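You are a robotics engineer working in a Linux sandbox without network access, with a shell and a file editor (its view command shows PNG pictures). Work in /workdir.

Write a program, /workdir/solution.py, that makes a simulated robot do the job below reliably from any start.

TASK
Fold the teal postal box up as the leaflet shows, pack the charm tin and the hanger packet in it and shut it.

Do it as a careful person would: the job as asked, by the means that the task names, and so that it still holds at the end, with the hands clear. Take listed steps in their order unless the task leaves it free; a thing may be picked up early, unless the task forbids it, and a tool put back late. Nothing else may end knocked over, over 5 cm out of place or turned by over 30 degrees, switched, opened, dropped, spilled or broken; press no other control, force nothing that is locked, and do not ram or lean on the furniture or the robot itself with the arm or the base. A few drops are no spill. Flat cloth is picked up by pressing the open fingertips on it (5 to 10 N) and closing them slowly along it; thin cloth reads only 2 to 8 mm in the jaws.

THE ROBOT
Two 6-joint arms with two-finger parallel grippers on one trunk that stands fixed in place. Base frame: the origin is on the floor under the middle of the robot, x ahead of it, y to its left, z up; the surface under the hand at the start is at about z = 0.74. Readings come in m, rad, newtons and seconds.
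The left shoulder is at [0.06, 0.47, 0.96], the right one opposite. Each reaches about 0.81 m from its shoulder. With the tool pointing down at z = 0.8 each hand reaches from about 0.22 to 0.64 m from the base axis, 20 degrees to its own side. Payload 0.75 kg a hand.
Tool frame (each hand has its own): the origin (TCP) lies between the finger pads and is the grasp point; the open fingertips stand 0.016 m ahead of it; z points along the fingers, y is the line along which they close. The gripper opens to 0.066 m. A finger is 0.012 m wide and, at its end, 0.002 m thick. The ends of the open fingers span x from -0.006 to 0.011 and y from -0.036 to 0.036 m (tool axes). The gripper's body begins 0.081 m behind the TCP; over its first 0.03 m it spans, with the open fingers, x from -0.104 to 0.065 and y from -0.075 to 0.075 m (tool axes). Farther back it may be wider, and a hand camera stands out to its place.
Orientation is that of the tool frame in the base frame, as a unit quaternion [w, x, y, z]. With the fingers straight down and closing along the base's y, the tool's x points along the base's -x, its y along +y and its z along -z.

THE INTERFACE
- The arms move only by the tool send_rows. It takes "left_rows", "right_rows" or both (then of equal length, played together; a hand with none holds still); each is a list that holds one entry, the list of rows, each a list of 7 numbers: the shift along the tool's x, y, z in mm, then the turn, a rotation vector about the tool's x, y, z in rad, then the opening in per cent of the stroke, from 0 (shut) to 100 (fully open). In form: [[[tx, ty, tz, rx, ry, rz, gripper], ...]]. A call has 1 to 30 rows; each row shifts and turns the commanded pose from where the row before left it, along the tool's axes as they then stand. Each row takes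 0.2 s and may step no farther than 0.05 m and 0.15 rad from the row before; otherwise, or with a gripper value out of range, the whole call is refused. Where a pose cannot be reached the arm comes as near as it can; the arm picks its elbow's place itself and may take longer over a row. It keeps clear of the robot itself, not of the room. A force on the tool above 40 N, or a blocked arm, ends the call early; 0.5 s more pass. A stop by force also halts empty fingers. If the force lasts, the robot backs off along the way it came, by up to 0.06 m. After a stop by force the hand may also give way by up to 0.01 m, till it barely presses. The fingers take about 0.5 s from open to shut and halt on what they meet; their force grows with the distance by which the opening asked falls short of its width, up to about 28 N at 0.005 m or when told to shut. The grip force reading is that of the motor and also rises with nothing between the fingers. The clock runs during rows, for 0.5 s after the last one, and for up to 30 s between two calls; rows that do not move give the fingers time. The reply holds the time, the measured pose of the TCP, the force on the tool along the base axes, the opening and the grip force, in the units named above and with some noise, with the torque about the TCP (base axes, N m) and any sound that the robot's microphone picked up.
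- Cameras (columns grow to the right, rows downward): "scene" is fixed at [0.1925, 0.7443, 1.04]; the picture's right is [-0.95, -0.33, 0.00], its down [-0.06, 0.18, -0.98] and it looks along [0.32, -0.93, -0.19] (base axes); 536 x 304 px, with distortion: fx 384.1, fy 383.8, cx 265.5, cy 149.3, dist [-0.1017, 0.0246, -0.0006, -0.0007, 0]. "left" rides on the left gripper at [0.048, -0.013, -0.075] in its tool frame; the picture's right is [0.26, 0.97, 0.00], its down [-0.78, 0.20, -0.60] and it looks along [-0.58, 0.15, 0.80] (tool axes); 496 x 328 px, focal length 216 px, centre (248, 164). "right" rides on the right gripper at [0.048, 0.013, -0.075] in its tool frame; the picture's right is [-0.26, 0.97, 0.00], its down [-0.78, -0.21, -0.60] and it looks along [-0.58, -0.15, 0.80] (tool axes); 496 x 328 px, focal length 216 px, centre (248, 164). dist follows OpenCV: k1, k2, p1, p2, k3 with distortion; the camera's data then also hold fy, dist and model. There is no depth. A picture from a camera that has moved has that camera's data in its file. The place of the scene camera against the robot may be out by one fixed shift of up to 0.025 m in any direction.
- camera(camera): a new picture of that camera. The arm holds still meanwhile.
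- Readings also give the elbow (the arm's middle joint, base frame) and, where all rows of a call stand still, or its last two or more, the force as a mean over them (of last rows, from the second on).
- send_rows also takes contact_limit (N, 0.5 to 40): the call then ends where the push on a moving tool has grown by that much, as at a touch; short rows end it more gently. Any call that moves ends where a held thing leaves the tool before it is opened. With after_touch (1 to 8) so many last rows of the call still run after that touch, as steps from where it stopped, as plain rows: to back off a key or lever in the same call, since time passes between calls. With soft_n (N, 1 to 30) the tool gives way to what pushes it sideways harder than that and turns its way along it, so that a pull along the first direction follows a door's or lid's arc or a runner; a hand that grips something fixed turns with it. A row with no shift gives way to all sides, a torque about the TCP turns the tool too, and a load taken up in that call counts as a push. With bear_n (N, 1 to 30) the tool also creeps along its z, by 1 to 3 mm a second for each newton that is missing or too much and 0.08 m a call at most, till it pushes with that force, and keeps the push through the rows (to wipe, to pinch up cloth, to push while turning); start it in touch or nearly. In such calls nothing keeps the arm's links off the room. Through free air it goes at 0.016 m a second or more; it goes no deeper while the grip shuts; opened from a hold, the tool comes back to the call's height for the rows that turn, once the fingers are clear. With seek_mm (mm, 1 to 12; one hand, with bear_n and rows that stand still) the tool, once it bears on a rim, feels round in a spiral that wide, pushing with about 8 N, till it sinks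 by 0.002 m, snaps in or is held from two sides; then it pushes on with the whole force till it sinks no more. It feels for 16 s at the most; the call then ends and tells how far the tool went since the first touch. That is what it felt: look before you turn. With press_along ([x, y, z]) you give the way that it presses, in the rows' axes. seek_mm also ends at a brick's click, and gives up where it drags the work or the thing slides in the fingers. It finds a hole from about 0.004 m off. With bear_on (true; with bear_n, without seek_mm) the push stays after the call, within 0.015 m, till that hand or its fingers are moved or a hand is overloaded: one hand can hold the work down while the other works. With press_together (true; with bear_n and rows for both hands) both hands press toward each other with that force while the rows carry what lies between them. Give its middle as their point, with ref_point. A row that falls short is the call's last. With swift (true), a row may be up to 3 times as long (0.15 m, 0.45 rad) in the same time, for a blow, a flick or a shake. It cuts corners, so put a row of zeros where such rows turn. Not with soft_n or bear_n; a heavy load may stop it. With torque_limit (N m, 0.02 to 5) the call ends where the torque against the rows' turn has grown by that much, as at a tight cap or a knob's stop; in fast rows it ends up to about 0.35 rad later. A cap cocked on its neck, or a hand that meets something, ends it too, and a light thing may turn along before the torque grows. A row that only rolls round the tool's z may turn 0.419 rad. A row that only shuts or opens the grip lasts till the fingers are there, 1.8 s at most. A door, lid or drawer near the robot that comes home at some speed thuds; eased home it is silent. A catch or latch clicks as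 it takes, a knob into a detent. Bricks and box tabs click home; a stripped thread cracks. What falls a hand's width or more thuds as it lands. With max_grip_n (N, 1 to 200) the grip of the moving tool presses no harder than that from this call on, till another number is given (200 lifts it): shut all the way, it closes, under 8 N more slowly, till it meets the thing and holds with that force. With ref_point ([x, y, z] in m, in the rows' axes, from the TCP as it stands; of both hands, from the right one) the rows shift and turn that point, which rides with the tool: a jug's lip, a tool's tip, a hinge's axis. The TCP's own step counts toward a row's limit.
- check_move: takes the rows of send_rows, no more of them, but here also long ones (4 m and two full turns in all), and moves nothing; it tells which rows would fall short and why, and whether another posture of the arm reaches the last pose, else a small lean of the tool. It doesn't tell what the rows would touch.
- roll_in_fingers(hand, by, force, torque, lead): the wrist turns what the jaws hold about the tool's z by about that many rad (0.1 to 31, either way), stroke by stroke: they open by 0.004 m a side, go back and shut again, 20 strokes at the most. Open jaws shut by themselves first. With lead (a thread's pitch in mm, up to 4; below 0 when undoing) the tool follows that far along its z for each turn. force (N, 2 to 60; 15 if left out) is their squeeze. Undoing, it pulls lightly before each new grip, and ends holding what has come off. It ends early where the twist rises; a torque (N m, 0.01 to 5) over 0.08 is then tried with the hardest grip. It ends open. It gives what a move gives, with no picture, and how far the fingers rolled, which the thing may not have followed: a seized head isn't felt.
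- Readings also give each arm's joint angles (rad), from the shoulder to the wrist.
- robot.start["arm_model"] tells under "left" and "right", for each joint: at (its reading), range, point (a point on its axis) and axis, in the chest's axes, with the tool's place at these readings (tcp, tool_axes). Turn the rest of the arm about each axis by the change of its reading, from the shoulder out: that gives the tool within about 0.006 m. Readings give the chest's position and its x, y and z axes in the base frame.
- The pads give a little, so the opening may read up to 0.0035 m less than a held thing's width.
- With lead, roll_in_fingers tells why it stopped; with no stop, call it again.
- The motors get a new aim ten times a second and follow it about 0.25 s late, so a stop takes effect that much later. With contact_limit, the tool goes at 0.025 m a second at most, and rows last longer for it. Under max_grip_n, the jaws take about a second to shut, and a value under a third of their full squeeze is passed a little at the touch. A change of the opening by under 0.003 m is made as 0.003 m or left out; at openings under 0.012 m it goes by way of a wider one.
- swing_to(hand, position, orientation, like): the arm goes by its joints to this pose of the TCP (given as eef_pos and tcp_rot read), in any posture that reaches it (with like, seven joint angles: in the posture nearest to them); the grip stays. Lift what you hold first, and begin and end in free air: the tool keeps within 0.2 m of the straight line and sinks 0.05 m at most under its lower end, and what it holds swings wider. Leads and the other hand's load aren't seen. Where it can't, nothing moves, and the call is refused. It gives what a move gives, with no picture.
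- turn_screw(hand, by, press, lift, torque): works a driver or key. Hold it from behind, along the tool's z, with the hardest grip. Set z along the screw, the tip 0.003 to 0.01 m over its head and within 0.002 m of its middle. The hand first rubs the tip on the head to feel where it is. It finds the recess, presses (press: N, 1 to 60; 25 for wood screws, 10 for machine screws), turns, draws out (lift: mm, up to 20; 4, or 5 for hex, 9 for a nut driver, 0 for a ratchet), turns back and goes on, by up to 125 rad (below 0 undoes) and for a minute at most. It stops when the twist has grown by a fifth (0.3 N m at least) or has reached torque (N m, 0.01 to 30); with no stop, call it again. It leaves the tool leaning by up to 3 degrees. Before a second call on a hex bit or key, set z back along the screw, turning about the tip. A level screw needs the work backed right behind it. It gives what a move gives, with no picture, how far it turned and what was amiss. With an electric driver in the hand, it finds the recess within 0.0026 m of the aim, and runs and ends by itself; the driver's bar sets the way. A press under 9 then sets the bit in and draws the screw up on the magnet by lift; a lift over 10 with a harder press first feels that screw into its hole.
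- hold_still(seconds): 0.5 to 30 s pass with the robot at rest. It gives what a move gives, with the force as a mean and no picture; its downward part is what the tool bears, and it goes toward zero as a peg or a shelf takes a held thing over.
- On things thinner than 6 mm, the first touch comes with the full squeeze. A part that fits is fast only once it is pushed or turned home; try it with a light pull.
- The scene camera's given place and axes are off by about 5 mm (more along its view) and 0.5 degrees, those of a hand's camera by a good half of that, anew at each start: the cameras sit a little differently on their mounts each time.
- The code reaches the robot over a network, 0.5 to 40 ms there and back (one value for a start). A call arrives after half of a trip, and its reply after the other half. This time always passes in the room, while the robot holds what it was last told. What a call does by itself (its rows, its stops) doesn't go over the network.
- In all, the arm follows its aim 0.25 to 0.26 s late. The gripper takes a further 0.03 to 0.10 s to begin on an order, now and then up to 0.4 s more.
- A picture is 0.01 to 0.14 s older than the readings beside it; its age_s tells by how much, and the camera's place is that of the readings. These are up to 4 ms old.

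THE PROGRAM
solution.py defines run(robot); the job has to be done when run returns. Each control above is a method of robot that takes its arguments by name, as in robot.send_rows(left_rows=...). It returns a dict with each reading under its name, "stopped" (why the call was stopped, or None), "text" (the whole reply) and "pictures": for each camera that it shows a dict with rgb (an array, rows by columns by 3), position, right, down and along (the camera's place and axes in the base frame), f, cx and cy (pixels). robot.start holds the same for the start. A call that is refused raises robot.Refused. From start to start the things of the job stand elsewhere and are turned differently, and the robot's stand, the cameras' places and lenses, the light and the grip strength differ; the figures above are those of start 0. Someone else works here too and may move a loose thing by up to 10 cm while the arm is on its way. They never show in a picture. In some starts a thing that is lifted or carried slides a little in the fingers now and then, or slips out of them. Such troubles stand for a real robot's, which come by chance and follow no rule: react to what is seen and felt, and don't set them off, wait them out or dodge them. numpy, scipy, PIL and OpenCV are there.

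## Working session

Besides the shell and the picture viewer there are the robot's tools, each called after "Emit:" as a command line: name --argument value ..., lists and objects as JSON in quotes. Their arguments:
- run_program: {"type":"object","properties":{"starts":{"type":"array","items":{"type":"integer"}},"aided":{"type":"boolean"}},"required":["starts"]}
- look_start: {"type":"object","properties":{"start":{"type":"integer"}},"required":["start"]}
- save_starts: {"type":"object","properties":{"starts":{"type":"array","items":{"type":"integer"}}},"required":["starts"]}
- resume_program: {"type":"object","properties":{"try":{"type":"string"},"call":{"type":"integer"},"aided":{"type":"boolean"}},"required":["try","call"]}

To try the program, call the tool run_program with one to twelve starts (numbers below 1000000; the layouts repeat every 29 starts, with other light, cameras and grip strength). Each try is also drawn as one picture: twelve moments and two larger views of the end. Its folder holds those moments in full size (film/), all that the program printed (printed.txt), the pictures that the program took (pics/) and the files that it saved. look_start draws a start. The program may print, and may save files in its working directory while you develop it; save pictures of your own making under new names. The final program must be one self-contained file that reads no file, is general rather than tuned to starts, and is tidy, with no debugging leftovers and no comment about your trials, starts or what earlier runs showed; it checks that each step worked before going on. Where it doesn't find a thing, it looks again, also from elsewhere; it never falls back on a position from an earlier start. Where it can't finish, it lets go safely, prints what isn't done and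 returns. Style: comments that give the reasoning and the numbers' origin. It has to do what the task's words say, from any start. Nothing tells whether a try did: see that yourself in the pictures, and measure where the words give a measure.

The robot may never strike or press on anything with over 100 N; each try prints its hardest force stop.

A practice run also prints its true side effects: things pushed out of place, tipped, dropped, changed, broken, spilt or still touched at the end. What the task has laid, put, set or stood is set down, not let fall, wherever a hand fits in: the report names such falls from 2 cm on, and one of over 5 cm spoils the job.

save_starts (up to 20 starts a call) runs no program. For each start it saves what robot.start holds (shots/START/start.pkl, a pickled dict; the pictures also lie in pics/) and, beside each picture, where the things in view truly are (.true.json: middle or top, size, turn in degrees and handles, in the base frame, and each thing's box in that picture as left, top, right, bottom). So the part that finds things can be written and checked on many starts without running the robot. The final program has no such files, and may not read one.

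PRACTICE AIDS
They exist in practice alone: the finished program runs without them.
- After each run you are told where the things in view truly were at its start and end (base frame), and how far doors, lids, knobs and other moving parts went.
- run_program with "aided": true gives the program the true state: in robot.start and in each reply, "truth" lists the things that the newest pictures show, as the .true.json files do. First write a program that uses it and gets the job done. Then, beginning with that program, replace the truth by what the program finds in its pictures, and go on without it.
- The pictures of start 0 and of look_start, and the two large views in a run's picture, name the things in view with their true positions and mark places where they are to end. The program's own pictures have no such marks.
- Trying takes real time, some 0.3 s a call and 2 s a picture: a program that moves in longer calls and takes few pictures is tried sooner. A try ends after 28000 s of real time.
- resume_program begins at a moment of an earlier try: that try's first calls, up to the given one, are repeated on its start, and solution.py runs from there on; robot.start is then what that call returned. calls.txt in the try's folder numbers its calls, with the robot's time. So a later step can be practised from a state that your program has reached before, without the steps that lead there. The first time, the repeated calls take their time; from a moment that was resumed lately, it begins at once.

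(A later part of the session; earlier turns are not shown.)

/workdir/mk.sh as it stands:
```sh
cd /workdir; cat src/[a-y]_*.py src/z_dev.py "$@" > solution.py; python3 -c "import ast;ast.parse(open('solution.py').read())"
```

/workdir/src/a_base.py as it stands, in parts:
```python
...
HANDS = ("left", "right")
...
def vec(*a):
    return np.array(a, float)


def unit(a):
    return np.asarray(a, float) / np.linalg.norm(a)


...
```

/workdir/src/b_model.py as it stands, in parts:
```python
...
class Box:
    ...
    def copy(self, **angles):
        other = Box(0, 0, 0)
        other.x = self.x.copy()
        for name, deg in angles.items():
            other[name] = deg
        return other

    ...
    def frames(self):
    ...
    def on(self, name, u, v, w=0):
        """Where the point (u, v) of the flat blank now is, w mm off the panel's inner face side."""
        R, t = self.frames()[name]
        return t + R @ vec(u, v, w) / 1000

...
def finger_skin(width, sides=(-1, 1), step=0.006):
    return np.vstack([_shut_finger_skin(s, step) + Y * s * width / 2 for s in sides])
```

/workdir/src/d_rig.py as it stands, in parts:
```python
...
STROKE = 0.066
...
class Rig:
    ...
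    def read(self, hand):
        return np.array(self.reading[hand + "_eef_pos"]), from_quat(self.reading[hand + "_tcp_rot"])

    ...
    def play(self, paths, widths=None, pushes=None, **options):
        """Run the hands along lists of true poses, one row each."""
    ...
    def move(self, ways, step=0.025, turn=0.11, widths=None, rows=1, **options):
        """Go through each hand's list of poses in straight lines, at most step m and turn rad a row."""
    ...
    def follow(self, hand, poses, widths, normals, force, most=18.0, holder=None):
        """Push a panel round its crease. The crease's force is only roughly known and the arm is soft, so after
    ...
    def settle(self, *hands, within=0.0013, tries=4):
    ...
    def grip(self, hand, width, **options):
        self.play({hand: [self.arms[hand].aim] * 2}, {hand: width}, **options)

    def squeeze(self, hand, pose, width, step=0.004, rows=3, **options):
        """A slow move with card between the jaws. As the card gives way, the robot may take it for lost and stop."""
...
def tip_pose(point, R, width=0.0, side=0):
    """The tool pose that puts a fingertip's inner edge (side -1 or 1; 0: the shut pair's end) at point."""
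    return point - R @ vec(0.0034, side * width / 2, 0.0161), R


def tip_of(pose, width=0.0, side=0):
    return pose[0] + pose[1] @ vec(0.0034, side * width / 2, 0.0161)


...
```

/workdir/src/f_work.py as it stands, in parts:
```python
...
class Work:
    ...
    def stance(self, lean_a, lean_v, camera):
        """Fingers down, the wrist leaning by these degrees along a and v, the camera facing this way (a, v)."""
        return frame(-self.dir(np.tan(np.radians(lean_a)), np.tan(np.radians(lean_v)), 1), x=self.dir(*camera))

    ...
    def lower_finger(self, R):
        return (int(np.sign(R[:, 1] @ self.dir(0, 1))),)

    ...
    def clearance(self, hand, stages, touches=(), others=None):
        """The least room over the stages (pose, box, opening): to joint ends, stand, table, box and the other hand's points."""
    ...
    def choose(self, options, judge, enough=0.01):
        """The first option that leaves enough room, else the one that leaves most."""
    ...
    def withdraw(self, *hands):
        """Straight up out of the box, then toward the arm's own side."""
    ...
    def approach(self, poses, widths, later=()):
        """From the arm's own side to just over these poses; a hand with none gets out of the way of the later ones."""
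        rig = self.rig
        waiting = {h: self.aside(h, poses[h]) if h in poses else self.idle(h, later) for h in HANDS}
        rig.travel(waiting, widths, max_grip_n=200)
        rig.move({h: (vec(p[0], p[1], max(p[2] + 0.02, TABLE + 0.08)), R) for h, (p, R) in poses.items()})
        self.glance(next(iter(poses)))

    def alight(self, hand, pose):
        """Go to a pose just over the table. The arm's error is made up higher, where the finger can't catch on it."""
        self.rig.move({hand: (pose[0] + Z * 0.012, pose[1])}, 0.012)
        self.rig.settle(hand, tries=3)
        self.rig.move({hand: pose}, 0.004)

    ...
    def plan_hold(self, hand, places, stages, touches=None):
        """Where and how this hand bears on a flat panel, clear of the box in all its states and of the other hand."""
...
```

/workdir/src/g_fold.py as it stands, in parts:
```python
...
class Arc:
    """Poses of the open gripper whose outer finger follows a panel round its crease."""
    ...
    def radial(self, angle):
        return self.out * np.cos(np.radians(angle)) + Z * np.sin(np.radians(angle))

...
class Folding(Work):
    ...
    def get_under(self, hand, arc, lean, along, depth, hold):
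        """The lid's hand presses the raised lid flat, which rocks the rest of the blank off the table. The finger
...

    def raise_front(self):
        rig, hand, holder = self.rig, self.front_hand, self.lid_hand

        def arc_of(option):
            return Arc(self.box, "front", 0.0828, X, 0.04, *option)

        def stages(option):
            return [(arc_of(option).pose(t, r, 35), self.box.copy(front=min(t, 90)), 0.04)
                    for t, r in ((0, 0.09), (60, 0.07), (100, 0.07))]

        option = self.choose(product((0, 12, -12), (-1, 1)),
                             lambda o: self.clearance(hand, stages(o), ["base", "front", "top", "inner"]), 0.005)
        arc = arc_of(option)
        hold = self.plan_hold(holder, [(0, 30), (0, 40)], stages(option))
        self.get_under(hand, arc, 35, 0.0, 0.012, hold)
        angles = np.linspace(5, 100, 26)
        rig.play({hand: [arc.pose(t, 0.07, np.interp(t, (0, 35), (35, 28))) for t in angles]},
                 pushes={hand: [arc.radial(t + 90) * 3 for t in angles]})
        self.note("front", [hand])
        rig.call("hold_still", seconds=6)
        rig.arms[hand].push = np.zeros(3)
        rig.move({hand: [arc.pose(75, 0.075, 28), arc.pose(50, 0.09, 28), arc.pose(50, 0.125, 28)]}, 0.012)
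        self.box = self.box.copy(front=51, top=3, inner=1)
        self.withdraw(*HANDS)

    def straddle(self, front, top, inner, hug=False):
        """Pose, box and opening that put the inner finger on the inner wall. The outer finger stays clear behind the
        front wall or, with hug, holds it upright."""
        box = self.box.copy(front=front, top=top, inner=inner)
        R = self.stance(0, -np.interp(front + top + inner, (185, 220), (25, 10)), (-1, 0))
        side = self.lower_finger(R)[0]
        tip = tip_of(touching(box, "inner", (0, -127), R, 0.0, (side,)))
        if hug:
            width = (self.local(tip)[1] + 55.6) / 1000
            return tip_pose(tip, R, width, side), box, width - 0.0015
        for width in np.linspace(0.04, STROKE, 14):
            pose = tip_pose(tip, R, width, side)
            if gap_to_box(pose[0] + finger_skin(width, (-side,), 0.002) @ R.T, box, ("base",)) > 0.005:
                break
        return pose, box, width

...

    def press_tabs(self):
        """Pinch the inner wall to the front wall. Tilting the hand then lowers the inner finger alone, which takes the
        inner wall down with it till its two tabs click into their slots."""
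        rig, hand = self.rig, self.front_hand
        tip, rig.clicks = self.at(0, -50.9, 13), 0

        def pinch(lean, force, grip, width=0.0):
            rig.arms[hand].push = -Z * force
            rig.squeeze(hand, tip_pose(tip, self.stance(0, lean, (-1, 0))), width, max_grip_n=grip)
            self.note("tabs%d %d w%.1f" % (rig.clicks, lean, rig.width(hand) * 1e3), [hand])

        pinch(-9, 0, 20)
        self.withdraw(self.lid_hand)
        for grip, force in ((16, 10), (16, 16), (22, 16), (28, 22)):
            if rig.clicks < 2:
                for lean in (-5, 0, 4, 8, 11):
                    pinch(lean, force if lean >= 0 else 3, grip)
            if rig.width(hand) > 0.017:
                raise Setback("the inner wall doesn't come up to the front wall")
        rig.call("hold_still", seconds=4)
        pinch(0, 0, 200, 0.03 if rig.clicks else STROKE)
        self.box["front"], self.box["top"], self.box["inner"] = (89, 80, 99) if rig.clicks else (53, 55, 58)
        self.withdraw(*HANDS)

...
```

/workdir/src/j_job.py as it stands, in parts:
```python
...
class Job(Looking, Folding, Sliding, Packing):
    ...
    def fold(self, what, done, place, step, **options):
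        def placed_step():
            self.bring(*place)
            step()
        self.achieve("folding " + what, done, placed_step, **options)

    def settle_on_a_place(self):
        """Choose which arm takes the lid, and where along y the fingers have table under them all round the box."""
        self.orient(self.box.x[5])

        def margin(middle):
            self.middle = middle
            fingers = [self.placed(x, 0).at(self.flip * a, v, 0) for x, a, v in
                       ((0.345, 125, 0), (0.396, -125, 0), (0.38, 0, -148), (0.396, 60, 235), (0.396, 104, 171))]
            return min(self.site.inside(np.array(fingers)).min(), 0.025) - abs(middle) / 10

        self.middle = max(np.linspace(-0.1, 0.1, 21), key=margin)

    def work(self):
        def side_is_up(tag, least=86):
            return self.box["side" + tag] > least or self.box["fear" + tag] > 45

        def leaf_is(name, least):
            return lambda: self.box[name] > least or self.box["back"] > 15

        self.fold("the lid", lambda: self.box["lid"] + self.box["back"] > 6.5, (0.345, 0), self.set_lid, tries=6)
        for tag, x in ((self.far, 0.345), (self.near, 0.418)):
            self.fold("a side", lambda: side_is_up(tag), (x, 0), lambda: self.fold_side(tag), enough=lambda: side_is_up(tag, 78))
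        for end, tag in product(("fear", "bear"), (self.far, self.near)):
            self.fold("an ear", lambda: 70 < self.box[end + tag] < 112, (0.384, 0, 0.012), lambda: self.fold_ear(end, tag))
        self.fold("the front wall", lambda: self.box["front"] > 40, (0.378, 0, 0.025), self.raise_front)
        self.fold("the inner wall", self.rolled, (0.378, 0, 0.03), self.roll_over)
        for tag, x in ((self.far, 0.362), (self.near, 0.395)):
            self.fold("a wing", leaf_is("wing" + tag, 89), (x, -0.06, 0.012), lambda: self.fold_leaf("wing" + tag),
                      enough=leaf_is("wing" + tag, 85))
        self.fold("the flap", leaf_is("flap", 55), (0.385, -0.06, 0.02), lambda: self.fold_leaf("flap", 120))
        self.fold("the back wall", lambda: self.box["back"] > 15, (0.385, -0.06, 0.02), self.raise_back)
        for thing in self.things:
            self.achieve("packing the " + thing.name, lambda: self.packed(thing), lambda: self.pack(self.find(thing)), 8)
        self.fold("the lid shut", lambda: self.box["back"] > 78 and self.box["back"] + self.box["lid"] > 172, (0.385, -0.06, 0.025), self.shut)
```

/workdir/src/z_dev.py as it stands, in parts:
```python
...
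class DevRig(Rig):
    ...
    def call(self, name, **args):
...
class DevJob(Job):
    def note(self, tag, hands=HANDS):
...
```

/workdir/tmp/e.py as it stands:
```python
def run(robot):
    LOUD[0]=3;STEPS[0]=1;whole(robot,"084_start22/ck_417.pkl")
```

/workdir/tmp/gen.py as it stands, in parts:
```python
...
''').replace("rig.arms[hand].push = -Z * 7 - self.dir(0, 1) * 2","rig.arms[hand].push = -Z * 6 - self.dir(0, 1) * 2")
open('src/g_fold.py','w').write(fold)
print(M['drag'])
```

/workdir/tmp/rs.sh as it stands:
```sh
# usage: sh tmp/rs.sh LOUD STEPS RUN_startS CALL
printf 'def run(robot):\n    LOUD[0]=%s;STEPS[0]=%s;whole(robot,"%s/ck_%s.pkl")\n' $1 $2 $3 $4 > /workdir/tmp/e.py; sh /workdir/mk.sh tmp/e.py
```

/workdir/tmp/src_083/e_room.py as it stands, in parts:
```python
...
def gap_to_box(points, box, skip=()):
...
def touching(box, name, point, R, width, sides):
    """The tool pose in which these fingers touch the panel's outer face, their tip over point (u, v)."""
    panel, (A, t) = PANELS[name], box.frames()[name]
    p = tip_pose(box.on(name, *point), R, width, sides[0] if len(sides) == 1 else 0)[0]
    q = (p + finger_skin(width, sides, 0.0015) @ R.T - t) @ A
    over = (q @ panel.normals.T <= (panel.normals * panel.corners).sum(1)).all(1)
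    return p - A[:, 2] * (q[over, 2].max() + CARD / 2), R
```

```bash
cd /workdir; cp -r src tmp/src_086; cat > tmp/p.py <<'EOF'
import re
s=open('src/g_fold.py').read()
a=s.index('    def raise_front(self):'); b=s.index('    def press_tabs(self):')
new='''    def raise_front(self):
        rig, hand, holder = self.rig, self.front_hand, self.lid_hand
        first = self.box["front"]
        edge, radius, width = (0.058, 0.033, STROKE) if self.box["inner"] > 30 else (0.0828, 0.07, 0.04)

        def arc_of(option):
            return Arc(self.box, "front", edge, X, width, *option)

        def stages(option):
            return [(arc_of(option).pose(t, r, 35), self.box.copy(front=min(t, 90)), width)
                    for t, r in ((0, edge + 0.008), (60, radius), (100, radius))]

        option = self.choose(product((0, 12, -12), (-1, 1)),
                             lambda o: self.clearance(hand, stages(o), ["base", "front", "top", "inner"]), 0.005)
        arc = arc_of(option)
        hold = self.plan_hold(holder, [(0, 30), (0, 40)], stages(option))
        under = max(5, first - 22)
        if first < 20:
            self.get_under(hand, arc, 35, 0.0, edge - radius, hold)
        else:
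            entry = arc.pose(under, edge + 0.008, 35)
            self.approach({hand: entry, holder: hold}, {hand: width, holder: 0.0})
            self.hold(holder, hold, 22)
            self.alight(hand, entry)
            rig.move({hand: arc.pose(under, radius, 35)}, 0.006)
        angles = np.linspace(under, 100, 26)
        rig.play({hand: [arc.pose(t, radius, np.interp(t, (0, 35), (35, 28))) for t in angles]},
                 pushes={hand: [arc.radial(t + 90) * 3 for t in angles]})
        self.note("front", [hand])
        rig.call("hold_still", seconds=6)
        rig.arms[hand].push = np.zeros(3)
        rig.move({hand: [arc.pose(75, radius + 0.005, 28), arc.pose(48, radius + 0.02, 28), arc.pose(48, radius + 0.055, 28)]}, 0.012)
        self.box["front"] = 52
        self.withdraw(*HANDS)

    def crease_inner(self, top=116):
        """Simply pushed over, the narrow wall top would take all the bend, and the tabs would wedge on the floor. So
        the inner wall's own crease is bent first: the fingers pinch the wall just outside it and turn it upright while
        they lower the front wall again."""
        rig, hand, holder = self.rig, self.front_hand, self.lid_hand
        start = np.array([self.box[name] for name in ("front", "top", "inner")])

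        def stage(option, angles, point=-108, width=0.0):
            box = self.box.copy(**dict(zip(("front", "top", "inner"), angles)))
            lean = sum(angles) - 90 + np.interp(angles[2] - start[2], (0, 20), (0, 6))
            return tip_pose(box.on("inner", 0, point), self.stance(option[0], lean, (option[1], 0))), box, width

        def stages(option, count):
            return [stage(option, angles) for angles in np.linspace(start, (0, 0, top), count)]

        option = self.choose(product((0, 8, -8), (-1, 1)), lambda o: self.clearance(hand, stages(o, 6), ["front", "top", "inner"]), 0.005)
        entry = stage(option, start, -150, 0.03)
        hold = self.plan_hold(holder, [(0, 32), (0, 42)], [entry] + stages(option, 5))
        poses, boxes, widths = zip(*stages(option, 13))
        self.approach({hand: entry[0], holder: hold}, {hand: 0.03, holder: 0.0})
        self.hold(holder, hold, 22)
        rig.move({hand: [entry[0], poses[0]]}, 0.012)
        rig.settle(hand, tries=2)
        rig.grip(hand, 0.0, max_grip_n=20)
        self.note("pinch %.1f" % (rig.width(hand) * 1e3), [hand])
        rig.follow(hand, poses, widths, [-box.frames()["front"][0][:, 2] for box in boxes], 2, 10)
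        rig.call("hold_still", seconds=6)
        self.note("creased", [hand])
        rig.arms[hand].push = np.zeros(3)
        rest = 30, 3, 0.58 * top
        for angles in np.linspace((0, 0, top), rest, 3)[1:]:
            rig.squeeze(hand, stage(option, angles)[0], 0.0)
        self.note("rest", [hand])
        rig.grip(hand, 0.04)
        self.box = stage(option, rest)[1]
        self.withdraw(*HANDS)

    def straddle(self, front, top, inner):
        """Pose, box and opening that put the inner finger on the inner wall. The outer finger stays clear until it
        reaches down behind the front wall; from then on it holds that wall up."""
        box, total = self.box.copy(front=front, top=top, inner=inner), front + top + inner
        R = self.stance(0, -np.interp(total, (185, 235), (25, 10)), (-1, 0))
        side = self.lower_finger(R)[0]
        tip = tip_of(touching(box, "inner", (0, -127), R, 0.0, (side,)))
        for width in np.arange(0.05, 0.04 if total < 195 else 0.005, -0.001):
            pose = tip_pose(tip, R, width, side)
            if gap_to_box(pose[0] + finger_skin(width, (-side,), 0.002) @ R.T, box, ("base",)) < 0:
                break
        return pose, box, width

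    def roll_over(self):
        """Roll wall top and inner wall over the ears, and close the fold between both fingers."""
        rig, hand, holder = self.rig, self.front_hand, self.lid_hand
        front, top, inner = (self.box[name] for name in ("front", "top", "inner"))
        marks = np.array([(front - 8, top, inner - 8), (75, top + 3, inner + 14), (90, np.clip(top + 8, 25, 65), 100), (90, 70, 108)])
        path = [self.straddle(*angles) for a, b in zip(marks, marks[1:]) for angles in np.linspace(a, b, 5)[1:]]
        start = self.straddle(*marks[0])
        hold = self.plan_hold(holder, [(0, 32), (0, 42)], [start] + path[::-3])
        (p, R), _, width = start
        self.approach({hand: (p + Z * 0.04, R), holder: hold}, {hand: width, holder: 0.0})
        self.hold(holder, hold, 22)
        rig.move({hand: (p, R)}, 0.012)
        rig.settle(hand, tries=2)
        poses, boxes, widths = zip(*path)
        rig.follow(hand, poses, widths, [box.frames()["inner"][0][:, 2] for box in boxes], 1, 8)
        self.press_tabs()

'''
s=s[:a]+new+s[b:]
open('src/g_fold.py','w').write(s)
s=open('src/j_job.py').read()
s=s.replace('''        self.fold("the front wall", lambda: self.box["front"] > 40, (0.378, 0, 0.025), self.raise_front)
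        self.fold("the inner wall", self.rolled, (0.378, 0, 0.03), self.roll_over)
''','''        self.fold("the front wall over", self.rolled, (0.378, 0, 0.025), self.close_front, tries=9)
''')
s=s.replace('''    def settle_on_a_place(self):''','''    def close_front(self):
        """The next step toward the rolled-over front wall, by how its three panels stand."""
        if self.box["front"] < 42:
            self.raise_front()
        elif self.box["inner"] < 50 and self.box["top"] < 25:
            self.crease_inner()
        else:
            self.roll_over()

    def settle_on_a_place(self):''')
open('src/j_job.py','w').write(s)
EOF
python3 tmp/p.py; sh tmp/rs.sh 3 1 084_start22 417
```

```text
(no output)
```

Emit:
resume_program --try "084_start22" --call 417 --aided true

```text
start 22: the program ran to its end; ended at 739 s after 54 calls; force stops 0; side effects: none; picture: runs/087_start22/film.png
truly, at the start (base frame, m): teal postal box middle [0.414, -0.064, 0.741], turned -114.0 degrees; charm tin middle [0.417, 0.157, 0.748], turned 85.0 degrees; teal postal box inside top [0.415, -0.065, 0.743], turned -114.0 degrees; hanger packet middle [0.432, -0.276, 0.748], turned 74.0 degrees; teal postal box right back ear middle [0.441, -0.181, 0.741], turned to 0.0 degrees (shut 90.0, open 0.0); teal postal box right lid wing middle [0.51, -0.202, 0.741], turned to 0.0 degrees (shut 90.0, open 0.0); teal postal box right side middle [0.374, -0.152, 0.741], turned to 0.0 degrees (shut 90.0, open 0.0); teal postal box left front ear middle [0.385, 0.054, 0.741], turned to -0.0 degrees (shut 90.0, open 0.0); teal postal box back wall middle [0.481, -0.094, 0.741], turned to -0.0 degrees (shut 90.0, open 0.0); teal postal box lid middle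 [0.543, -0.123, 0.741], turned to -0.0 degrees (shut 90.0, open 0.0); teal postal box right front ear middle [0.306, -0.12, 0.741], turned to -0.0 degrees (shut 90.0, open 0.0); teal postal box inner wall middle [0.305, -0.015, 0.741], turned to 0.0 degrees (shut 90.0, open 0.0); teal postal box wall top middle [0.326, -0.024, 0.741], turned to -0.0 degrees (shut 90.0, open 0.0); teal postal box front wall middle [0.347, -0.033, 0.741], turned to -0.0 degrees (shut 90.0, open 0.0); teal postal box left side middle [0.454, 0.024, 0.741], turned to 0.0 degrees (shut 90.0, open 0.0); teal postal box lid flap middle [0.602, -0.149, 0.741], turned to 0.0 degrees (shut 90.0, open 0.0)
truly, at the end (base frame, m): teal postal box middle [0.356, -0.015, 0.742], turned -178.0 degrees; charm tin middle [0.421, 0.221, 0.748], turned 86.0 degrees; teal postal box inside top [0.357, -0.017, 0.743], turned -178.0 degrees; hanger packet middle [0.381, -0.369, 0.748], turned 59.0 degrees; teal postal box inner wall middle [0.353, 0.081, 0.779], turned to 66.2 degrees (shut 90.0, open 0.0); teal postal box lid flap middle [0.365, -0.218, 0.768], turned to 0.8 degrees (shut 90.0, open 0.0); teal postal box wall top middle [0.353, 0.078, 0.759], turned to 1.2 degrees (shut 90.0, open 0.0); teal postal box right front ear middle [0.302, 0.034, 0.761], turned to 89.4 degrees (shut 90.0, open 0.0); teal postal box front wall middle [0.354, 0.057, 0.749], turned to 23.6 degrees (shut 90.0, open 0.0); teal postal box lid middle [0.362, -0.156, 0.753], turned to 13.2 degrees (shut 90.0, open 0.0); teal postal box left lid wing middle [0.448, -0.155, 0.753], turned to 0.1 degrees (shut 90.0, open 0.0); teal postal box left front ear middle [0.407, 0.038, 0.762], turned to 88.3 degrees (shut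 90.0, open 0.0); teal postal box right side middle [0.28, -0.018, 0.761], turned to 89.1 degrees (shut 90.0, open 0.0); teal postal box right lid wing middle [0.276, -0.162, 0.753], turned to 0.1 degrees (shut 90.0, open 0.0); teal postal box left side middle [0.434, -0.012, 0.761], turned to 87.5 degrees (shut 90.0, open 0.0); teal postal box left back ear middle [0.414, -0.064, 0.762], turned to 88.8 degrees (shut 90.0, open 0.0)
truly, parts that move: teal postal box right back ear turns from 90 (shut) to 0 (open) degrees: 0 at the start, 0 to 88.8 on the way, 88.8 at the end; teal postal box right lid wing turns from 90 (shut) to 0 (open) degrees: 0 at the start, 0 to 0.1 on the way, 0.1 at the end; teal postal box right side turns from 90 (shut) to 0 (open) degrees: 0 at the start, 0 to 89.1 on the way, 89.1 at the end; teal postal box left front ear turns from 90 (shut) to 0 (open) degrees: -0 at the start, -0 to 88.3 on the way, 88.3 at the end; teal postal box back wall turns from 90 (shut) to 0 (open) degrees: -0 at the start, -0 to 1.4 on the way, -0 at the end; teal postal box lid turns from 90 (shut) to 0 (open) degrees: -0 at the start, -0 to 13.2 on the way, 13.2 at the end; teal postal box right front ear turns from 90 (shut) to 0 (open) degrees: -0 at the start, -0 to 89.5 on the way, 89.4 at the end; teal postal box inner wall turns from 90 (shut) to 0 (open) degrees: 0 at the start, 0 to 114.5 on the way, 66.2 at the end
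UNFINISHED dev limit
```

```bash
cd /workdir; cat runs/087_start22/log.txt | cut -c1-200; printf 'def run(robot):\n    LOUD[0]=3;STEPS[0]=2;whole(robot,"087_start22/ck_%s.pkl")\n' $(ls runs/087_start22 | grep ck_ | tail -1 | tr -dc 0-9) > tmp/e.py; sh mk.sh tmp/e.py; ls runs/087_start22 | grep ck_
```

```text
== folding the front wall over #417
  chose (0, -1) 0.006
  chose ((0, 42), 35, 0, 180) 0.005
pinch 2.0#431 F [  0.2 -87.6  43.5] e[0.1 1.  0.8] F[ 0 -1  0] (0.362 -0.011 -178) front=47 top=3 inner=4 
     k0 #433 e[-0.1  0.8  0.6] push[-0. -2. -1.] w2/0 
     k1 #435 e[ 1.3 -0.1 -0.2] push[-0. -2. -2.] w2/0 front=40 top=9 inner=12 
     k2 #439 e[2.6 1.9 1.8] push[-0. -3. -3.] w2/0 front=39 top=12 inner=17 
     k3 #441 e[ 3.1  0.2 -0.8] push[-0. -3. -4.] w2/0 (0.360 -0.010 -177) front=31 inner=30 
     k4 #443 e[ 3.4  0.7 -0.8] push[-0. -3. -4.] w2/0 front=27 inner=39 
     k5 #445 e[3.3 1.6 0.2] push[-0. -2. -4.] w2/0 front=24 inner=47 
     k6 #447 e[3.2 2.1 0.8] push[-0. -2. -5.] w2/0 front=21 inner=55 
     k7 #449 e[3.5 2.3 0.4] push[-0. -2. -6.] w2/0 front=16 inner=65 
     k8 #451 e[ 3.7  2.5 -0.8] push[-0. -2. -6.] w2/0 front=11 top=11 inner=76 
     k9 #453 e[ 3.9  2.9 -0.1] push[-0. -1. -7.] w2/0 front=8 inner=85 
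     k10 #455 e[4.1 3.2 0.1] push[-0. -1. -7.] w2/0 front=4 inner=94 
     k11 #457 e[ 4.   3.7 -0.1] push[-0. -1. -7.] w2/0 front=-0 top=9 inner=104 
     k12 #459 e[4.2 4.2 2.7] push[ 0.  0. -7.] w2/0 top=6 inner=113 
creased#461 F [ -4.1 -92.1  11.2] e[-4.1  4.3  2.7] F[  1  -1 -11] inner=114 
rest   #464 F [ -4.5 -90.   34.1] e[-4.5  2.2  1.7] F[ 3  1 -3] front=24 top=3 inner=77 back=1 tilt1
  inspect #471 (0.356 -0.015 -178) top=1 inner=66 back=-0  | m0.85 [ 0.6 -1.8] 0.1 sideR~94 fearR~83
== folding the front wall over #471
!! UNFINISHED dev limit
ck_471.pkl
```

Emit:
resume_program --try "087_start22" --call 471 --aided true

```text
start 22: the program ran to its end; ended at 780 s after 24 calls; force stops 0; side effects: none; picture: runs/088_start22/film.png
truly, at the start (base frame, m): teal postal box middle [0.414, -0.064, 0.741], turned -114.0 degrees; charm tin middle [0.417, 0.157, 0.748], turned 85.0 degrees; teal postal box inside top [0.415, -0.065, 0.743], turned -114.0 degrees; hanger packet middle [0.432, -0.276, 0.748], turned 74.0 degrees; teal postal box right back ear middle [0.441, -0.181, 0.741], turned to 0.0 degrees (shut 90.0, open 0.0); teal postal box right lid wing middle [0.51, -0.202, 0.741], turned to 0.0 degrees (shut 90.0, open 0.0); teal postal box right side middle [0.374, -0.152, 0.741], turned to 0.0 degrees (shut 90.0, open 0.0); teal postal box left front ear middle [0.385, 0.054, 0.741], turned to -0.0 degrees (shut 90.0, open 0.0); teal postal box back wall middle [0.481, -0.094, 0.741], turned to -0.0 degrees (shut 90.0, open 0.0); teal postal box lid middle [0.543, -0.123, 0.741], turned to -0.0 degrees (shut 90.0, open 0.0); teal postal box right front ear middle [0.306, -0.12, 0.741], turned to -0.0 degrees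 (shut 90.0, open 0.0); teal postal box inner wall middle [0.305, -0.015, 0.741], turned to 0.0 degrees (shut 90.0, open 0.0); teal postal box wall top middle [0.326, -0.024, 0.741], turned to -0.0 degrees (shut 90.0, open 0.0); teal postal box front wall middle [0.347, -0.033, 0.741], turned to -0.0 degrees (shut 90.0, open 0.0); teal postal box left side middle [0.454, 0.024, 0.741], turned to 0.0 degrees (shut 90.0, open 0.0); teal postal box lid flap middle [0.602, -0.149, 0.741], turned to 0.0 degrees (shut 90.0, open 0.0)
truly, at the end (base frame, m): teal postal box middle [0.352, -0.025, 0.742], turned -177.0 degrees; charm tin middle [0.421, 0.221, 0.748], turned 86.0 degrees; teal postal box inside top [0.352, -0.027, 0.743], turned -177.0 degrees; hanger packet middle [0.381, -0.369, 0.748], turned 59.0 degrees; teal postal box inner wall middle [0.348, 0.048, 0.794], turned to 66.1 degrees (shut 90.0, open 0.0); teal postal box wall top middle [0.348, 0.055, 0.775], turned to 1.2 degrees (shut 90.0, open 0.0); teal postal box lid flap middle [0.361, -0.228, 0.768], turned to 0.8 degrees (shut 90.0, open 0.0); teal postal box right front ear middle [0.297, 0.023, 0.761], turned to 89.5 degrees (shut 90.0, open 0.0); teal postal box front wall middle [0.349, 0.041, 0.757], turned to 51.1 degrees (shut 90.0, open 0.0); teal postal box lid middle [0.358, -0.166, 0.753], turned to 13.6 degrees (shut 90.0, open 0.0); teal postal box left front ear middle [0.402, 0.028, 0.762], turned to 88.4 degrees (shut 90.0, open 0.0); teal postal box left lid wing middle [0.444, -0.164, 0.754], turned to 0.1 degrees (shut 90.0, open 0.0); teal postal box right side middle [0.275, -0.029, 0.761], turned to 89.1 degrees (shut 90.0, open 0.0); teal postal box left side middle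 [0.429, -0.022, 0.761], turned to 87.5 degrees (shut 90.0, open 0.0); teal postal box right lid wing middle [0.272, -0.172, 0.754], turned to 0.1 degrees (shut 90.0, open 0.0); teal postal box right back ear middle [0.299, -0.079, 0.761], turned to 88.8 degrees (shut 90.0, open 0.0)
truly, parts that move: teal postal box right back ear turns from 90 (shut) to 0 (open) degrees: 0 at the start, 0 to 88.8 on the way, 88.8 at the end; teal postal box right lid wing turns from 90 (shut) to 0 (open) degrees: 0 at the start, 0 to 0.1 on the way, 0.1 at the end; teal postal box right side turns from 90 (shut) to 0 (open) degrees: 0 at the start, 0 to 89.1 on the way, 89.1 at the end; teal postal box left front ear turns from 90 (shut) to 0 (open) degrees: -0 at the start, -0 to 90.1 on the way, 88.4 at the end; teal postal box back wall turns from 90 (shut) to 0 (open) degrees: -0 at the start, -0 to 1.4 on the way, 0 at the end; teal postal box lid turns from 90 (shut) to 0 (open) degrees: -0 at the start, -0 to 13.6 on the way, 13.6 at the end; teal postal box right front ear turns from 90 (shut) to 0 (open) degrees: -0 at the start, -0 to 90.1 on the way, 89.5 at the end; teal postal box inner wall turns from 90 (shut) to 0 (open) degrees: 0 at the start, 0 to 114.5 on the way, 66.1 at the end
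UNFINISHED dev limit
```

```bash
cd /workdir; cat runs/088_start22/log.txt | cut -c1-200
```

```text
== folding the front wall over #471
  chose (0, -1) 0.020
  chose ((0, 30), 35, 0, -90) 0.008
front  #488 F [  1.8 -22.6  52.6] e[ 1.9 -3.4  3.3] F[  4  13 -10] (0.355 -0.019 -177) front=91 fearL=90 
  inspect #495 (0.352 -0.025 -177) front=51 fearL=88  | m0.85 [-0.8 -2.4] -0.6 fearR~83
== folding the front wall over #495
== sliding the box into reach #495
!! UNFINISHED dev limit
```

```bash
cd /workdir; sed -i 's/        angles = np.linspace(under, 100, 26)/        angles = np.linspace(under, 90 + np.degrees(0.002 \/ radius) + 8 * (radius > 0.05), 26)/' src/g_fold.py; sh tmp/rs.sh 3 2 088_start22 495
```

```text
(no output)
```

Emit:
resume_program --try "088_start22" --call 495 --aided true

```text
start 22: the program ran to its end; ended at 894 s after 107 calls; force stops 0; side effects: none; picture: runs/089_start22/film.png
truly, at the start (base frame, m): teal postal box middle [0.414, -0.064, 0.741], turned -114.0 degrees; charm tin middle [0.417, 0.157, 0.748], turned 85.0 degrees; teal postal box inside top [0.415, -0.065, 0.743], turned -114.0 degrees; hanger packet middle [0.432, -0.276, 0.748], turned 74.0 degrees; teal postal box right back ear middle [0.441, -0.181, 0.741], turned to 0.0 degrees (shut 90.0, open 0.0); teal postal box right lid wing middle [0.51, -0.202, 0.741], turned to 0.0 degrees (shut 90.0, open 0.0); teal postal box right side middle [0.374, -0.152, 0.741], turned to 0.0 degrees (shut 90.0, open 0.0); teal postal box left front ear middle [0.385, 0.054, 0.741], turned to -0.0 degrees (shut 90.0, open 0.0); teal postal box back wall middle [0.481, -0.094, 0.741], turned to -0.0 degrees (shut 90.0, open 0.0); teal postal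 box lid middle [0.543, -0.123, 0.741], turned to -0.0 degrees (shut 90.0, open 0.0); teal postal box right front ear middle [0.306, -0.12, 0.741], turned to -0.0 degrees (shut 90.0, open 0.0); teal postal box inner wall middle [0.305, -0.015, 0.741], turned to 0.0 degrees (shut 90.0, open 0.0); teal postal box wall top middle [0.326, -0.024, 0.741], turned to -0.0 degrees (shut 90.0, open 0.0); teal postal box front wall middle [0.347, -0.033, 0.741], turned to -0.0 degrees (shut 90.0, open 0.0); teal postal box left side middle [0.454, 0.024, 0.741], turned to 0.0 degrees (shut 90.0, open 0.0); teal postal box lid flap middle [0.602, -0.149, 0.741], turned to 0.0 degrees (shut 90.0, open 0.0)
truly, at the end (base frame, m): teal postal box middle [0.378, 0.0, 0.742], turned -179.0 degrees; charm tin middle [0.421, 0.221, 0.748], turned 86.0 degrees; teal postal box inside top [0.379, -0.002, 0.743], turned -179.0 degrees; hanger packet middle [0.381, -0.369, 0.748], turned 59.0 degrees; teal postal box inner wall middle [0.377, 0.059, 0.783], turned to 80.7 degrees (shut 90.0, open 0.0); teal postal box wall top middle [0.377, 0.078, 0.776], turned to 34.2 degrees (shut 90.0, open 0.0); teal postal box right front ear middle [0.326, 0.05, 0.76], turned to 89.3 degrees (shut 90.0, open 0.0); teal postal box front wall middle [0.377, 0.066, 0.757], turned to 52.6 degrees (shut 90.0, open 0.0); teal postal box lid flap middle [0.383, -0.203, 0.769], turned to 0.8 degrees (shut 90.0, open 0.0); teal postal box right side middle [0.303, -0.001, 0.761], turned to 92.3 degrees (shut 90.0, open 0.0); teal postal box left front ear middle [0.429, 0.053, 0.76], turned to 88.4 degrees (shut 90.0, open 0.0); teal postal box lid middle [0.381, -0.141, 0.754], turned to 14.1 degrees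 (shut 90.0, open 0.0); teal postal box right back ear middle [0.326, -0.052, 0.76], turned to 88.8 degrees (shut 90.0, open 0.0); teal postal box left lid wing middle [0.467, -0.141, 0.754], turned to 0.1 degrees (shut 90.0, open 0.0); teal postal box left side middle [0.455, 0.002, 0.761], turned to 91.2 degrees (shut 90.0, open 0.0); teal postal box left back ear middle [0.433, -0.05, 0.76], turned to 88.6 degrees (shut 90.0, open 0.0)
truly, parts that move: teal postal box right back ear turns from 90 (shut) to 0 (open) degrees: 0 at the start, 0 to 88.8 on the way, 88.8 at the end; teal postal box right lid wing turns from 90 (shut) to 0 (open) degrees: 0 at the start, 0 to 0.1 on the way, 0 at the end; teal postal box right side turns from 90 (shut) to 0 (open) degrees: 0 at the start, 0 to 92.4 on the way, 92.3 at the end; teal postal box left front ear turns from 90 (shut) to 0 (open) degrees: -0 at the start, -0 to 90.1 on the way, 88.4 at the end; teal postal box back wall turns from 90 (shut) to 0 (open) degrees: -0 at the start, -0.2 to 0.2 on the way, -0 at the end; teal postal box lid turns from 90 (shut) to 0 (open) degrees: -0 at the start, -0 to 14.1 on the way, 14.1 at the end; teal postal box right front ear turns from 90 (shut) to 0 (open) degrees: -0 at the start, -0 to 90.2 on the way, 89.3 at the end; teal postal box inner wall turns from 90 (shut) to 0 (open) degrees: 0 at the start, 0 to 139.5 on the way, 80.7 at the end
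UNFINISHED dev limit
```

```bash
cd /workdir; cat runs/089_start22/log.txt | cut -c1-200
```

```text
== folding the front wall over #495
== sliding the box into reach #495
  chose (('sideR', (100, 0, 0)), 0, 'left', -1) 0.023
  inspect #511 (0.380 0.005 -180) sideR=92  | m0.82 [ 0.5 -2.8] 0.0 fearR~83
  chose ((0, 32), 35, 0, 180) 0.005
     k0 #525 e[0.  0.6 0.1] push[-0.  1. -0.] w40/40 (0.379 0.003 -180) 
     k1 #527 e[-0.7 -0.6  0. ] push[-0.  1. -1.] w40/40 front=58 inner=71 
     k2 #529 e[-0.8 -1.7  0.1] push[ 0.  1. -1.] w40/40 front=65 inner=78 
     k3 #531 e[-0.8 -2.4 -0.5] push[ 0.  1. -2.] w40/40 front=72 top=4 inner=87 
     k4 #533 e[-0.7 -2.8 -1.4] push[ 0.  0. -2.] w40/40 front=76 top=5 inner=97 
     k5 #535 e[-0.6 -1.1  0.8] push[ 0. -0. -1.] w40/40 front=82 inner=100 
     k6 #537 e[-1.  -1.1  0.7] push[ 0. -1. -2.] w29/29 front=86 top=8 inner=108 
     k7 #539 e[-1.6 -1.6  2.6] push[ 0. -1. -1.] w29/28 front=87 inner=114 
     k8 #541 e[-2.5 -1.3  3.8] push[ 0. -2. -1.] w23/24 front=86 inner=126 
  #542 ['stopped in row 1 (left hand): the held thing left the tool; the commanded pose is now the measured one']
     k9 #545 e[-2.1 -0.5  2.5] push[ 0. -2. -1.] w20/20 front=90 inner=140 sideL=89 fearL=90 
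     k10 #548 e[-1.7  1.9  3.4] push[ 0. -4. -1.] w17/15 top=14 
     k11 #550 e[-2.   1.3  5.1] push[ 0. -4. -0.] w16/11 (0.379 0.005 180) top=18 inner=137 
tabs0 -9 w14.5#552 F [  2.2 -48.9  19.6] e[2.2 2.  6.6] F[ 2  2 -7] top=22 inner=136 
tabs0 -5 w12.7#555 F [  3.  -48.4  19. ] e[3.  2.5 6. ] F[ 0  0 -8] (0.380 0.003 -180) top=34 inner=131 
tabs0 0 w10.5#557 F [  3.  -49.3  17.6] e[3.  1.6 4.6] F[  0   0 -14] top=45 inner=127 sideL=91 
tabs0 4 w9.5#559 F [  3.  -50.4  17. ] e[3.  0.5 4. ] F[  0   0 -14] top=53 inner=124 
tabs0 8 w9.2#561 F [  2.8 -51.2  16.5] e[ 2.8 -0.3  3.5] F[  0   1 -13] top=58 inner=121 
tabs0 11 w10.3#563 F [  2.8 -51.3  16.1] e[ 2.8 -0.4  3.1] F[  0   1 -13] top=59 inner=120 
tabs0 -5 w8.3#565 F [  2.  -52.7  15.4] e[ 2.  -1.8  2.4] F[ 1  3 -7] tilt5
tabs0 0 w8.3#567 F [  1.8 -51.9  15. ] e[ 1.8 -1.   2. ] F[  1   2 -19] (0.379 0.005 -179) 
tabs0 4 w8.5#569 F [  1.6 -52.4  14.5] e[ 1.6 -1.5  1.5] F[  1   2 -19] 
tabs0 8 w9.5#571 F [  1.5 -52.6  14.2] e[ 1.5 -1.7  1.2] F[  1   2 -18] 
tabs0 11 w10.5#573 F [  1.5 -52.9  14. ] e[ 1.5 -2.   1. ] F[  1   2 -18] 
tabs0 -5 w8.0#575 F [  0.9 -53.6  13.5] e[ 0.9 -2.7  0.5] F[ 2  3 -6] tilt5
tabs0 0 w8.0#577 F [  0.8 -53.1  13.1] e[ 0.8 -2.2  0.1] F[  1   2 -18] 
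tabs0 4 w8.5#579 F [  0.6 -53.2  12.9] e[ 0.6 -2.3 -0.1] F[  1   2 -17] 
tabs0 8 w9.2#581 F [  0.8 -53.6  12.7] e[ 0.8 -2.7 -0.3] F[  1   2 -17] top=61 inner=119 
tabs0 11 w10.5#583 F [  0.7 -54.1  12.4] e[ 0.7 -3.2 -0.6] F[  1   3 -17] 
tabs0 -5 w8.0#585 F [  0.8 -53.6  12. ] e[ 0.8 -2.7 -1. ] F[ 1  2 -3] top=59 tilt5
tabs0 0 w8.0#587 F [  0.2 -53.2  11.6] e[ 0.2 -2.3 -1.4] F[  1   1 -22] 
tabs0 4 w8.5#589 F [  0.2 -53.4  11.2] e[ 0.2 -2.5 -1.8] F[  0   1 -21] 
tabs0 8 w9.5#591 F [  0.2 -53.9  11. ] e[ 0.2 -3.  -2. ] F[  1   2 -21] top=61 
tabs0 11 w10.5#593 F [  0.1 -54.3  10.7] e[ 0.1 -3.4 -2.3] F[  1   2 -21] 
tabs0 0 w65.5#596 F [  0.3 -54.8   9.7] e[ 0.3 -3.9 -3.3] F[0 2 2] (0.378 0.000 -179) front=53 top=34 inner=81 fearL=88 
  inspect #602  | m0.89 [ 0.4 -1.9] 0.1 top~55 inner~60 fearR~83
== folding the front wall over #602
!! UNFINISHED dev limit
```

```bash
cd /workdir; cat > tmp/p.py <<'EOF'
s=open('src/g_fold.py').read()
def rep(a,b):
    global s
    assert a in s, a
    s=s.replace(a,b)
rep("def crease_inner(self, top=116):","def crease_inner(self, top=98):")
rep("def straddle(self, front, top, inner):","def straddle(self, front, top, inner, radius):")
rep('(0, -127), R, 0.0, (side,)))','(0, -99.9 - radius), R, 0.0, (side,)))')
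rep("0.04 if total < 195 else 0.005","0.04 if total < 205 else 0.005")
rep("marks = np.array([(front - 8, top, inner - 8), (75, top + 3, inner + 14), (90, np.clip(top + 8, 25, 65), 100), (90, 70, 108)])",
    "marks = np.array([(front - 10, top, inner - 8, 17), (80, top + 4, 76, 17), (90, np.clip(top + 10, 35, 62), 90, 23), (90, 76, 92, 31)])")
rep('''[box.frames()["inner"][0][:, 2] for box in boxes], 1, 8)''','''[box.frames()["inner"][0] @ unit(vec(0, -0.6, 1)) for box in boxes], 2, 12)''')
open('src/g_fold.py','w').write(s)
s=open('src/j_job.py').read()
rep('self.box["inner"] < 50 and','self.box["inner"] < 42 and')
open('src/j_job.py','w').write(s)
EOF
python3 tmp/p.py; sh tmp/rs.sh 3 4 084_start16 348
```

```text
(no output)
```

Emit:
resume_program --try "084_start16" --call 348 --aided true

```text
start 16: the program ran to its end; ended at 804 s after 178 calls; force stops 0; side effects: none; picture: runs/090_start16/film.png
truly, at the start (base frame, m): teal postal box middle [0.429, -0.033, 0.741], turned -19.0 degrees; charm tin middle [0.423, 0.239, 0.748], turned 85.0 degrees; teal postal box inside top [0.429, -0.032, 0.743], turned -19.0 degrees; hanger packet middle [0.356, -0.368, 0.748], turned 169.0 degrees; teal postal box left back ear middle [0.362, 0.067, 0.741], turned to 0.0 degrees (shut 90.0, open 0.0); teal postal box left lid wing middle [0.395, 0.131, 0.741], turned to 0.0 degrees (shut 90.0, open 0.0); teal postal box left side middle [0.338, -0.002, 0.741], turned to 0.0 degrees (shut 90.0, open 0.0); teal postal box back wall middle [0.453, 0.037, 0.741], turned to -0.0 degrees (shut 90.0, open 0.0); teal postal box lid middle [0.475, 0.101, 0.741], turned to -0.0 degrees (shut 90.0, open 0.0); teal postal box lid flap middle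 [0.496, 0.162, 0.741], turned to 0.0 degrees (shut 90.0, open 0.0); teal postal box left front ear middle [0.314, -0.073, 0.741], turned to -0.0 degrees (shut 90.0, open 0.0); teal postal box inner wall middle [0.39, -0.146, 0.741], turned to 0.0 degrees (shut 90.0, open 0.0); teal postal box wall top middle [0.397, -0.125, 0.741], turned to -0.0 degrees (shut 90.0, open 0.0); teal postal box front wall middle [0.405, -0.103, 0.741], turned to -0.0 degrees (shut 90.0, open 0.0); teal postal box right lid wing middle [0.557, 0.076, 0.741], turned to 0.0 degrees (shut 90.0, open 0.0); teal postal box right back ear middle [0.543, 0.005, 0.741], turned to 0.0 degrees (shut 90.0, open 0.0)
truly, at the end (base frame, m): teal postal box middle [0.363, 0.014, 0.742], turned 0.0 degrees; charm tin middle [0.513, 0.243, 0.748], turned 85.0 degrees; teal postal box inside top [0.363, 0.016, 0.743], turned 0.0 degrees; hanger packet middle [0.356, -0.368, 0.748], turned 169.0 degrees; teal postal box inner wall middle [0.362, -0.045, 0.784], turned to 79.5 degrees (shut 90.0, open 0.0); teal postal box wall top middle [0.362, -0.064, 0.776], turned to 34.2 degrees (shut 90.0, open 0.0); teal postal box lid flap middle [0.364, 0.217, 0.77], turned to 0.9 degrees (shut 90.0, open 0.0); teal postal box right front ear middle [0.414, -0.038, 0.76], turned to 88.3 degrees (shut 90.0, open 0.0); teal postal box front wall middle [0.362, -0.052, 0.757], turned to 52.5 degrees (shut 90.0, open 0.0); teal postal box left front ear middle [0.311, -0.037, 0.76], turned to 89.0 degrees (shut 90.0, open 0.0); teal postal box right side middle [0.438, 0.014, 0.761], turned to 92.3 degrees (shut 90.0, open 0.0); teal postal box lid middle [0.364, 0.155, 0.754], turned to 14.5 degrees (shut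 90.0, open 0.0); teal postal box left lid wing middle [0.278, 0.158, 0.754], turned to 0.1 degrees (shut 90.0, open 0.0); teal postal box left side middle [0.287, 0.015, 0.761], turned to 91.5 degrees (shut 90.0, open 0.0); teal postal box right back ear middle [0.417, 0.065, 0.76], turned to 88.2 degrees (shut 90.0, open 0.0); teal postal box right lid wing middle [0.45, 0.157, 0.754], turned to 0.1 degrees (shut 90.0, open 0.0)
truly, parts that move: teal postal box left back ear turns from 90 (shut) to 0 (open) degrees: 0 at the start, -76 to 152.9 on the way, 89.5 at the end; teal postal box left lid wing turns from 90 (shut) to 0 (open) degrees: 0 at the start, 0 to 0.1 on the way, 0.1 at the end; teal postal box left side turns from 90 (shut) to 0 (open) degrees: 0 at the start, 0 to 159.6 on the way, 91.5 at the end; teal postal box back wall turns from 90 (shut) to 0 (open) degrees: -0 at the start, -2.4 to 5.8 on the way, -0 at the end; teal postal box lid turns from 90 (shut) to 0 (open) degrees: -0 at the start, -0 to 37.7 on the way, 14.5 at the end; teal postal box lid flap turns from 90 (shut) to 0 (open) degrees: 0 at the start, 0 to 4 on the way, 0.9 at the end; teal postal box left front ear turns from 90 (shut) to 0 (open) degrees: -0 at the start, -76 to 152.7 on the way, 89 at the end; teal postal box inner wall turns from 90 (shut) to 0 (open) degrees: 0 at the start, 0 to 140.4 on the way, 79.5 at the end
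UNFINISHED dev limit
```

```bash
cd /workdir; cat runs/090_start16/log.txt | cut -c1-200
```

```text
== folding the front wall over #348
  chose (0, -1) 0.026
  chose ((0, 32), 35, 0, 0) 0.013
pinch 2.2#361 F [  0.2 -87.3  42.6] e[ 0.2  0.9 -0.3] F[-1 -2  2] (0.353 0.013 0) front=48 top=3 inner=3 
     k0 #363 e[ 0.2  1.  -0.3] push[-0. -2. -1.] w2/0 
     k1 #365 e[-0.1 -0.2 -1.7] push[-0. -2. -2.] w2/0 front=40 top=8 inner=10 
     k2 #369 e[-1.7  1.8  0.7] push[ 0. -3. -3.] w2/0 top=10 inner=14 
     k3 #371 e[-2.7  1.4  0.7] push[ 0. -3. -4.] w2/0 front=36 top=12 inner=20 
     k4 #373 e[-2.6  1.4  0.6] push[ 0. -3. -4.] w2/0 front=32 inner=27 
     k5 #375 e[-2.7  1.5  0.8] push[ 0. -3. -5.] w2/0 (0.351 0.013 -1) front=28 inner=34 
     k6 #377 e[-2.9  1.   0.5] push[ 0. -3. -6.] w2/0 front=22 inner=44 
     k7 #379 e[-2.9  1.2  1.2] push[ 0. -2. -6.] w2/0 front=19 inner=50 
     k8 #381 e[-3.   1.3  0.1] push[ 0. -2. -7.] w2/0 front=14 inner=60 
     k9 #383 e[-2.9  1.6 -0.4] push[ 0. -2. -7.] w2/0 front=9 inner=69 
     k10 #385 e[-2.9  1.6  0.3] push[ 0. -1. -8.] w2/0 front=6 inner=76 
     k11 #387 e[-3.   1.8  0.4] push[ 0. -1. -8.] w2/0 front=2 top=10 inner=85 
     k12 #389 e[-3.1  2.   1.9] push[-0.  0. -8.] w2/0 front=-0 top=7 inner=94 
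creased#391 F [ -3.1 -96.8  11.1] e[-3.1  2.   1.9] F[  2   1 -12] inner=96 
rest   #394 F [ -3.4 -91.8  33.4] e[-3.4  1.9  1. ] F[ 2  1 -2] front=28 top=3 inner=63 tilt1
  inspect #400 (0.347 0.019 -1) front=24 top=1 inner=55  | m0.79 [ 6.8 -2.1] 0.0 
== folding the front wall over #400
== sliding the box into reach #400
  chose (('sideR', (100, 0, 0)), 25, 'left', -1) 0.021
  inspect #413 (0.371 0.003 0) sideR=92  | m0.88 [ 6.1 -1.1] -0.5 
  chose (0, -1) 0.020
  chose ((0, 30), 35, 0, -90) 0.008
front  #428 F [ -1.2 -24.1  53.6] e[-1.2 -1.2  3.9] F[ 6 11 -9] (0.369 0.006 -1) front=90 fearR=90 
  inspect #435 (0.365 0.012 0) front=51 fearR=88  | m0.85 [ 6.7 -1.3] -0.5 
== folding the front wall over #435
  chose ((0, 32), 35, 0, 180) 0.005
     k0 #448 e[-1.2  2.9  2.4] push[-0.  2.  0.] w40/40 (0.363 0.016 -1) 
     k1 #450 e[ 0.9 -0.5  2.1] push[-0.  1. -0.] w40/40 front=58 
     k2 #452 e[ 0.9 -0.4  2.9] push[-0.  1. -0.] w40/40 front=68 inner=63 
     k3 #455 e[ 0.6 -0.   3.3] push[-0.  4. -3.] w40/40 front=77 top=4 inner=71 
     k4 #458 e[ 0.6 -0.9  1.6] push[-0.  6. -8.] w40/40 front=79 top=6 inner=86 
     k5 #460 e[ 0.5 -2.  -1.6] push[ -0.   4. -11.] w40/40 front=83 top=9 inner=105 fearR=89 
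     k6 #462 e[ 0.3 -3.8 -2. ] push[ -0.   2. -11.] w40/40 front=86 inner=121 
     k7 #464 e[-1.7 -4.4 -2.4] push[  0.  -1. -10.] w26/25 front=87 inner=130 
     k8 #466 e[-1.8 -3.8 -1.7] push[ 0. -2. -8.] w26/25 front=90 inner=139 
     k9 #468 e[-1.9 -2.5  1.9] push[ 0. -3. -7.] w23/23 top=11 inner=140 
     k10 #471 e[-1.9 -0.8  3.9] push[ 0. -5. -7.] w22/20 top=19 inner=138 
     k11 #474 e[-2.5 -1.   3.4] push[ 0. -8. -7.] w16/15 (0.361 0.014 -1) top=36 inner=131 
tabs0 -9 w12.2#476 F [ -4.8 -51.2  14.8] e[-4.8 -0.3  1.8] F[ 5  6 -7] (0.360 0.010 -1) top=41 inner=129 tilt1
tabs0 -5 w8.3#479 F [ -1.8 -54.5  13.1] e[-1.8 -3.6  0.1] F[ 4  6 -8] (0.362 0.010 -1) top=58 inner=121 sideL=91 tilt5
tabs0 0 w8.3#481 F [ -1.7 -53.8  12.8] e[-1.7 -2.9 -0.2] F[  3   5 -13] 
tabs0 4 w8.6#483 F [ -1.9 -53.9  12.5] e[-1.9 -3.  -0.5] F[  3   5 -13] top=59 inner=120 
tabs0 8 w9.4#485 F [ -1.7 -54.3  12.1] e[-1.7 -3.4 -0.9] F[  3   5 -12] 
tabs0 11 w10.4#487 F [ -1.6 -54.8  12.2] e[-1.6 -3.9 -0.8] F[  3   5 -13] 
tabs0 -5 w8.6#489 F [ -2.4 -58.3  11.5] e[-2.4 -7.4 -1.5] F[ 6 10 -9] (0.362 0.006 -1) tilt5
tabs0 0 w8.3#491 F [ -2.  -56.2  11.2] e[-2.  -5.3 -1.8] F[  4   6 -19] 
tabs0 4 w8.6#493 F [ -1.9 -56.6  10.8] e[-1.9 -5.7 -2.2] F[  4   6 -19] 
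tabs0 8 w9.7#495 F [ -2.1 -57.1  10.4] e[-2.1 -6.2 -2.6] F[  4   7 -18] 
tabs0 11 w11.2#497 F [ -2.3 -57.6  10. ] e[-2.3 -6.7 -3. ] F[  5   7 -18] 
tabs0 -5 w8.3#499 F [ -3.1 -57.3   9.9] e[-3.1 -6.4 -3.1] F[ 5  7 -6] tilt5
tabs0 0 w8.3#501 F [ -2.2 -57.    9.1] e[-2.2 -6.1 -3.9] F[  3   5 -17] 
tabs0 4 w8.6#503 F [ -2.2 -57.6   9. ] e[-2.2 -6.7 -4. ] F[  4   6 -17] 
tabs0 8 w9.4#505 F [ -2.2 -57.8   8.5] e[-2.2 -6.9 -4.5] F[  4   6 -16] 
tabs0 11 w11.2#507 F [ -1.7 -57.5   8.4] e[-1.7 -6.6 -4.6] F[  3   6 -15] (0.363 0.008 0) top=61 
tabs0 -5 w7.9#509 F [ -3.3 -57.3   8.7] e[-3.3 -6.4 -4.3] F[ 4  6 -4] (0.361 0.006 0) top=59 tilt5
tabs0 0 w7.9#511 F [ -3.7 -57.8   7.3] e[-3.7 -6.9 -5.7] F[  4   6 -22] 
tabs0 4 w8.6#513 F [ -3.5 -58.1   7.5] e[-3.5 -7.2 -5.5] F[  4   6 -22] 
tabs0 8 w9.4#515 F [ -3.7 -58.5   6.9] e[-3.7 -7.6 -6.1] F[  4   7 -21] top=61 
tabs0 11 w10.8#517 F [ -2.6 -58.2   6.7] e[-2.6 -7.3 -6.3] F[  3   6 -20] inner=118 
tabs0 0 w65.9#520 F [ -1.4 -56.8  12.6] e[-1.4 -5.9 -0.4] F[ 5  8 -5] (0.363 0.014 0) front=53 top=34 inner=80 
  hanger packet #526 0.62 [ 360. -327.] 0 err [ 4. 41.] 169 z0.748
  inspect #526  | m0.91 [ 6.  -1.2] -0.7 top~52 inner~60
== folding the front wall over #526
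!! UNFINISHED dev limit
```

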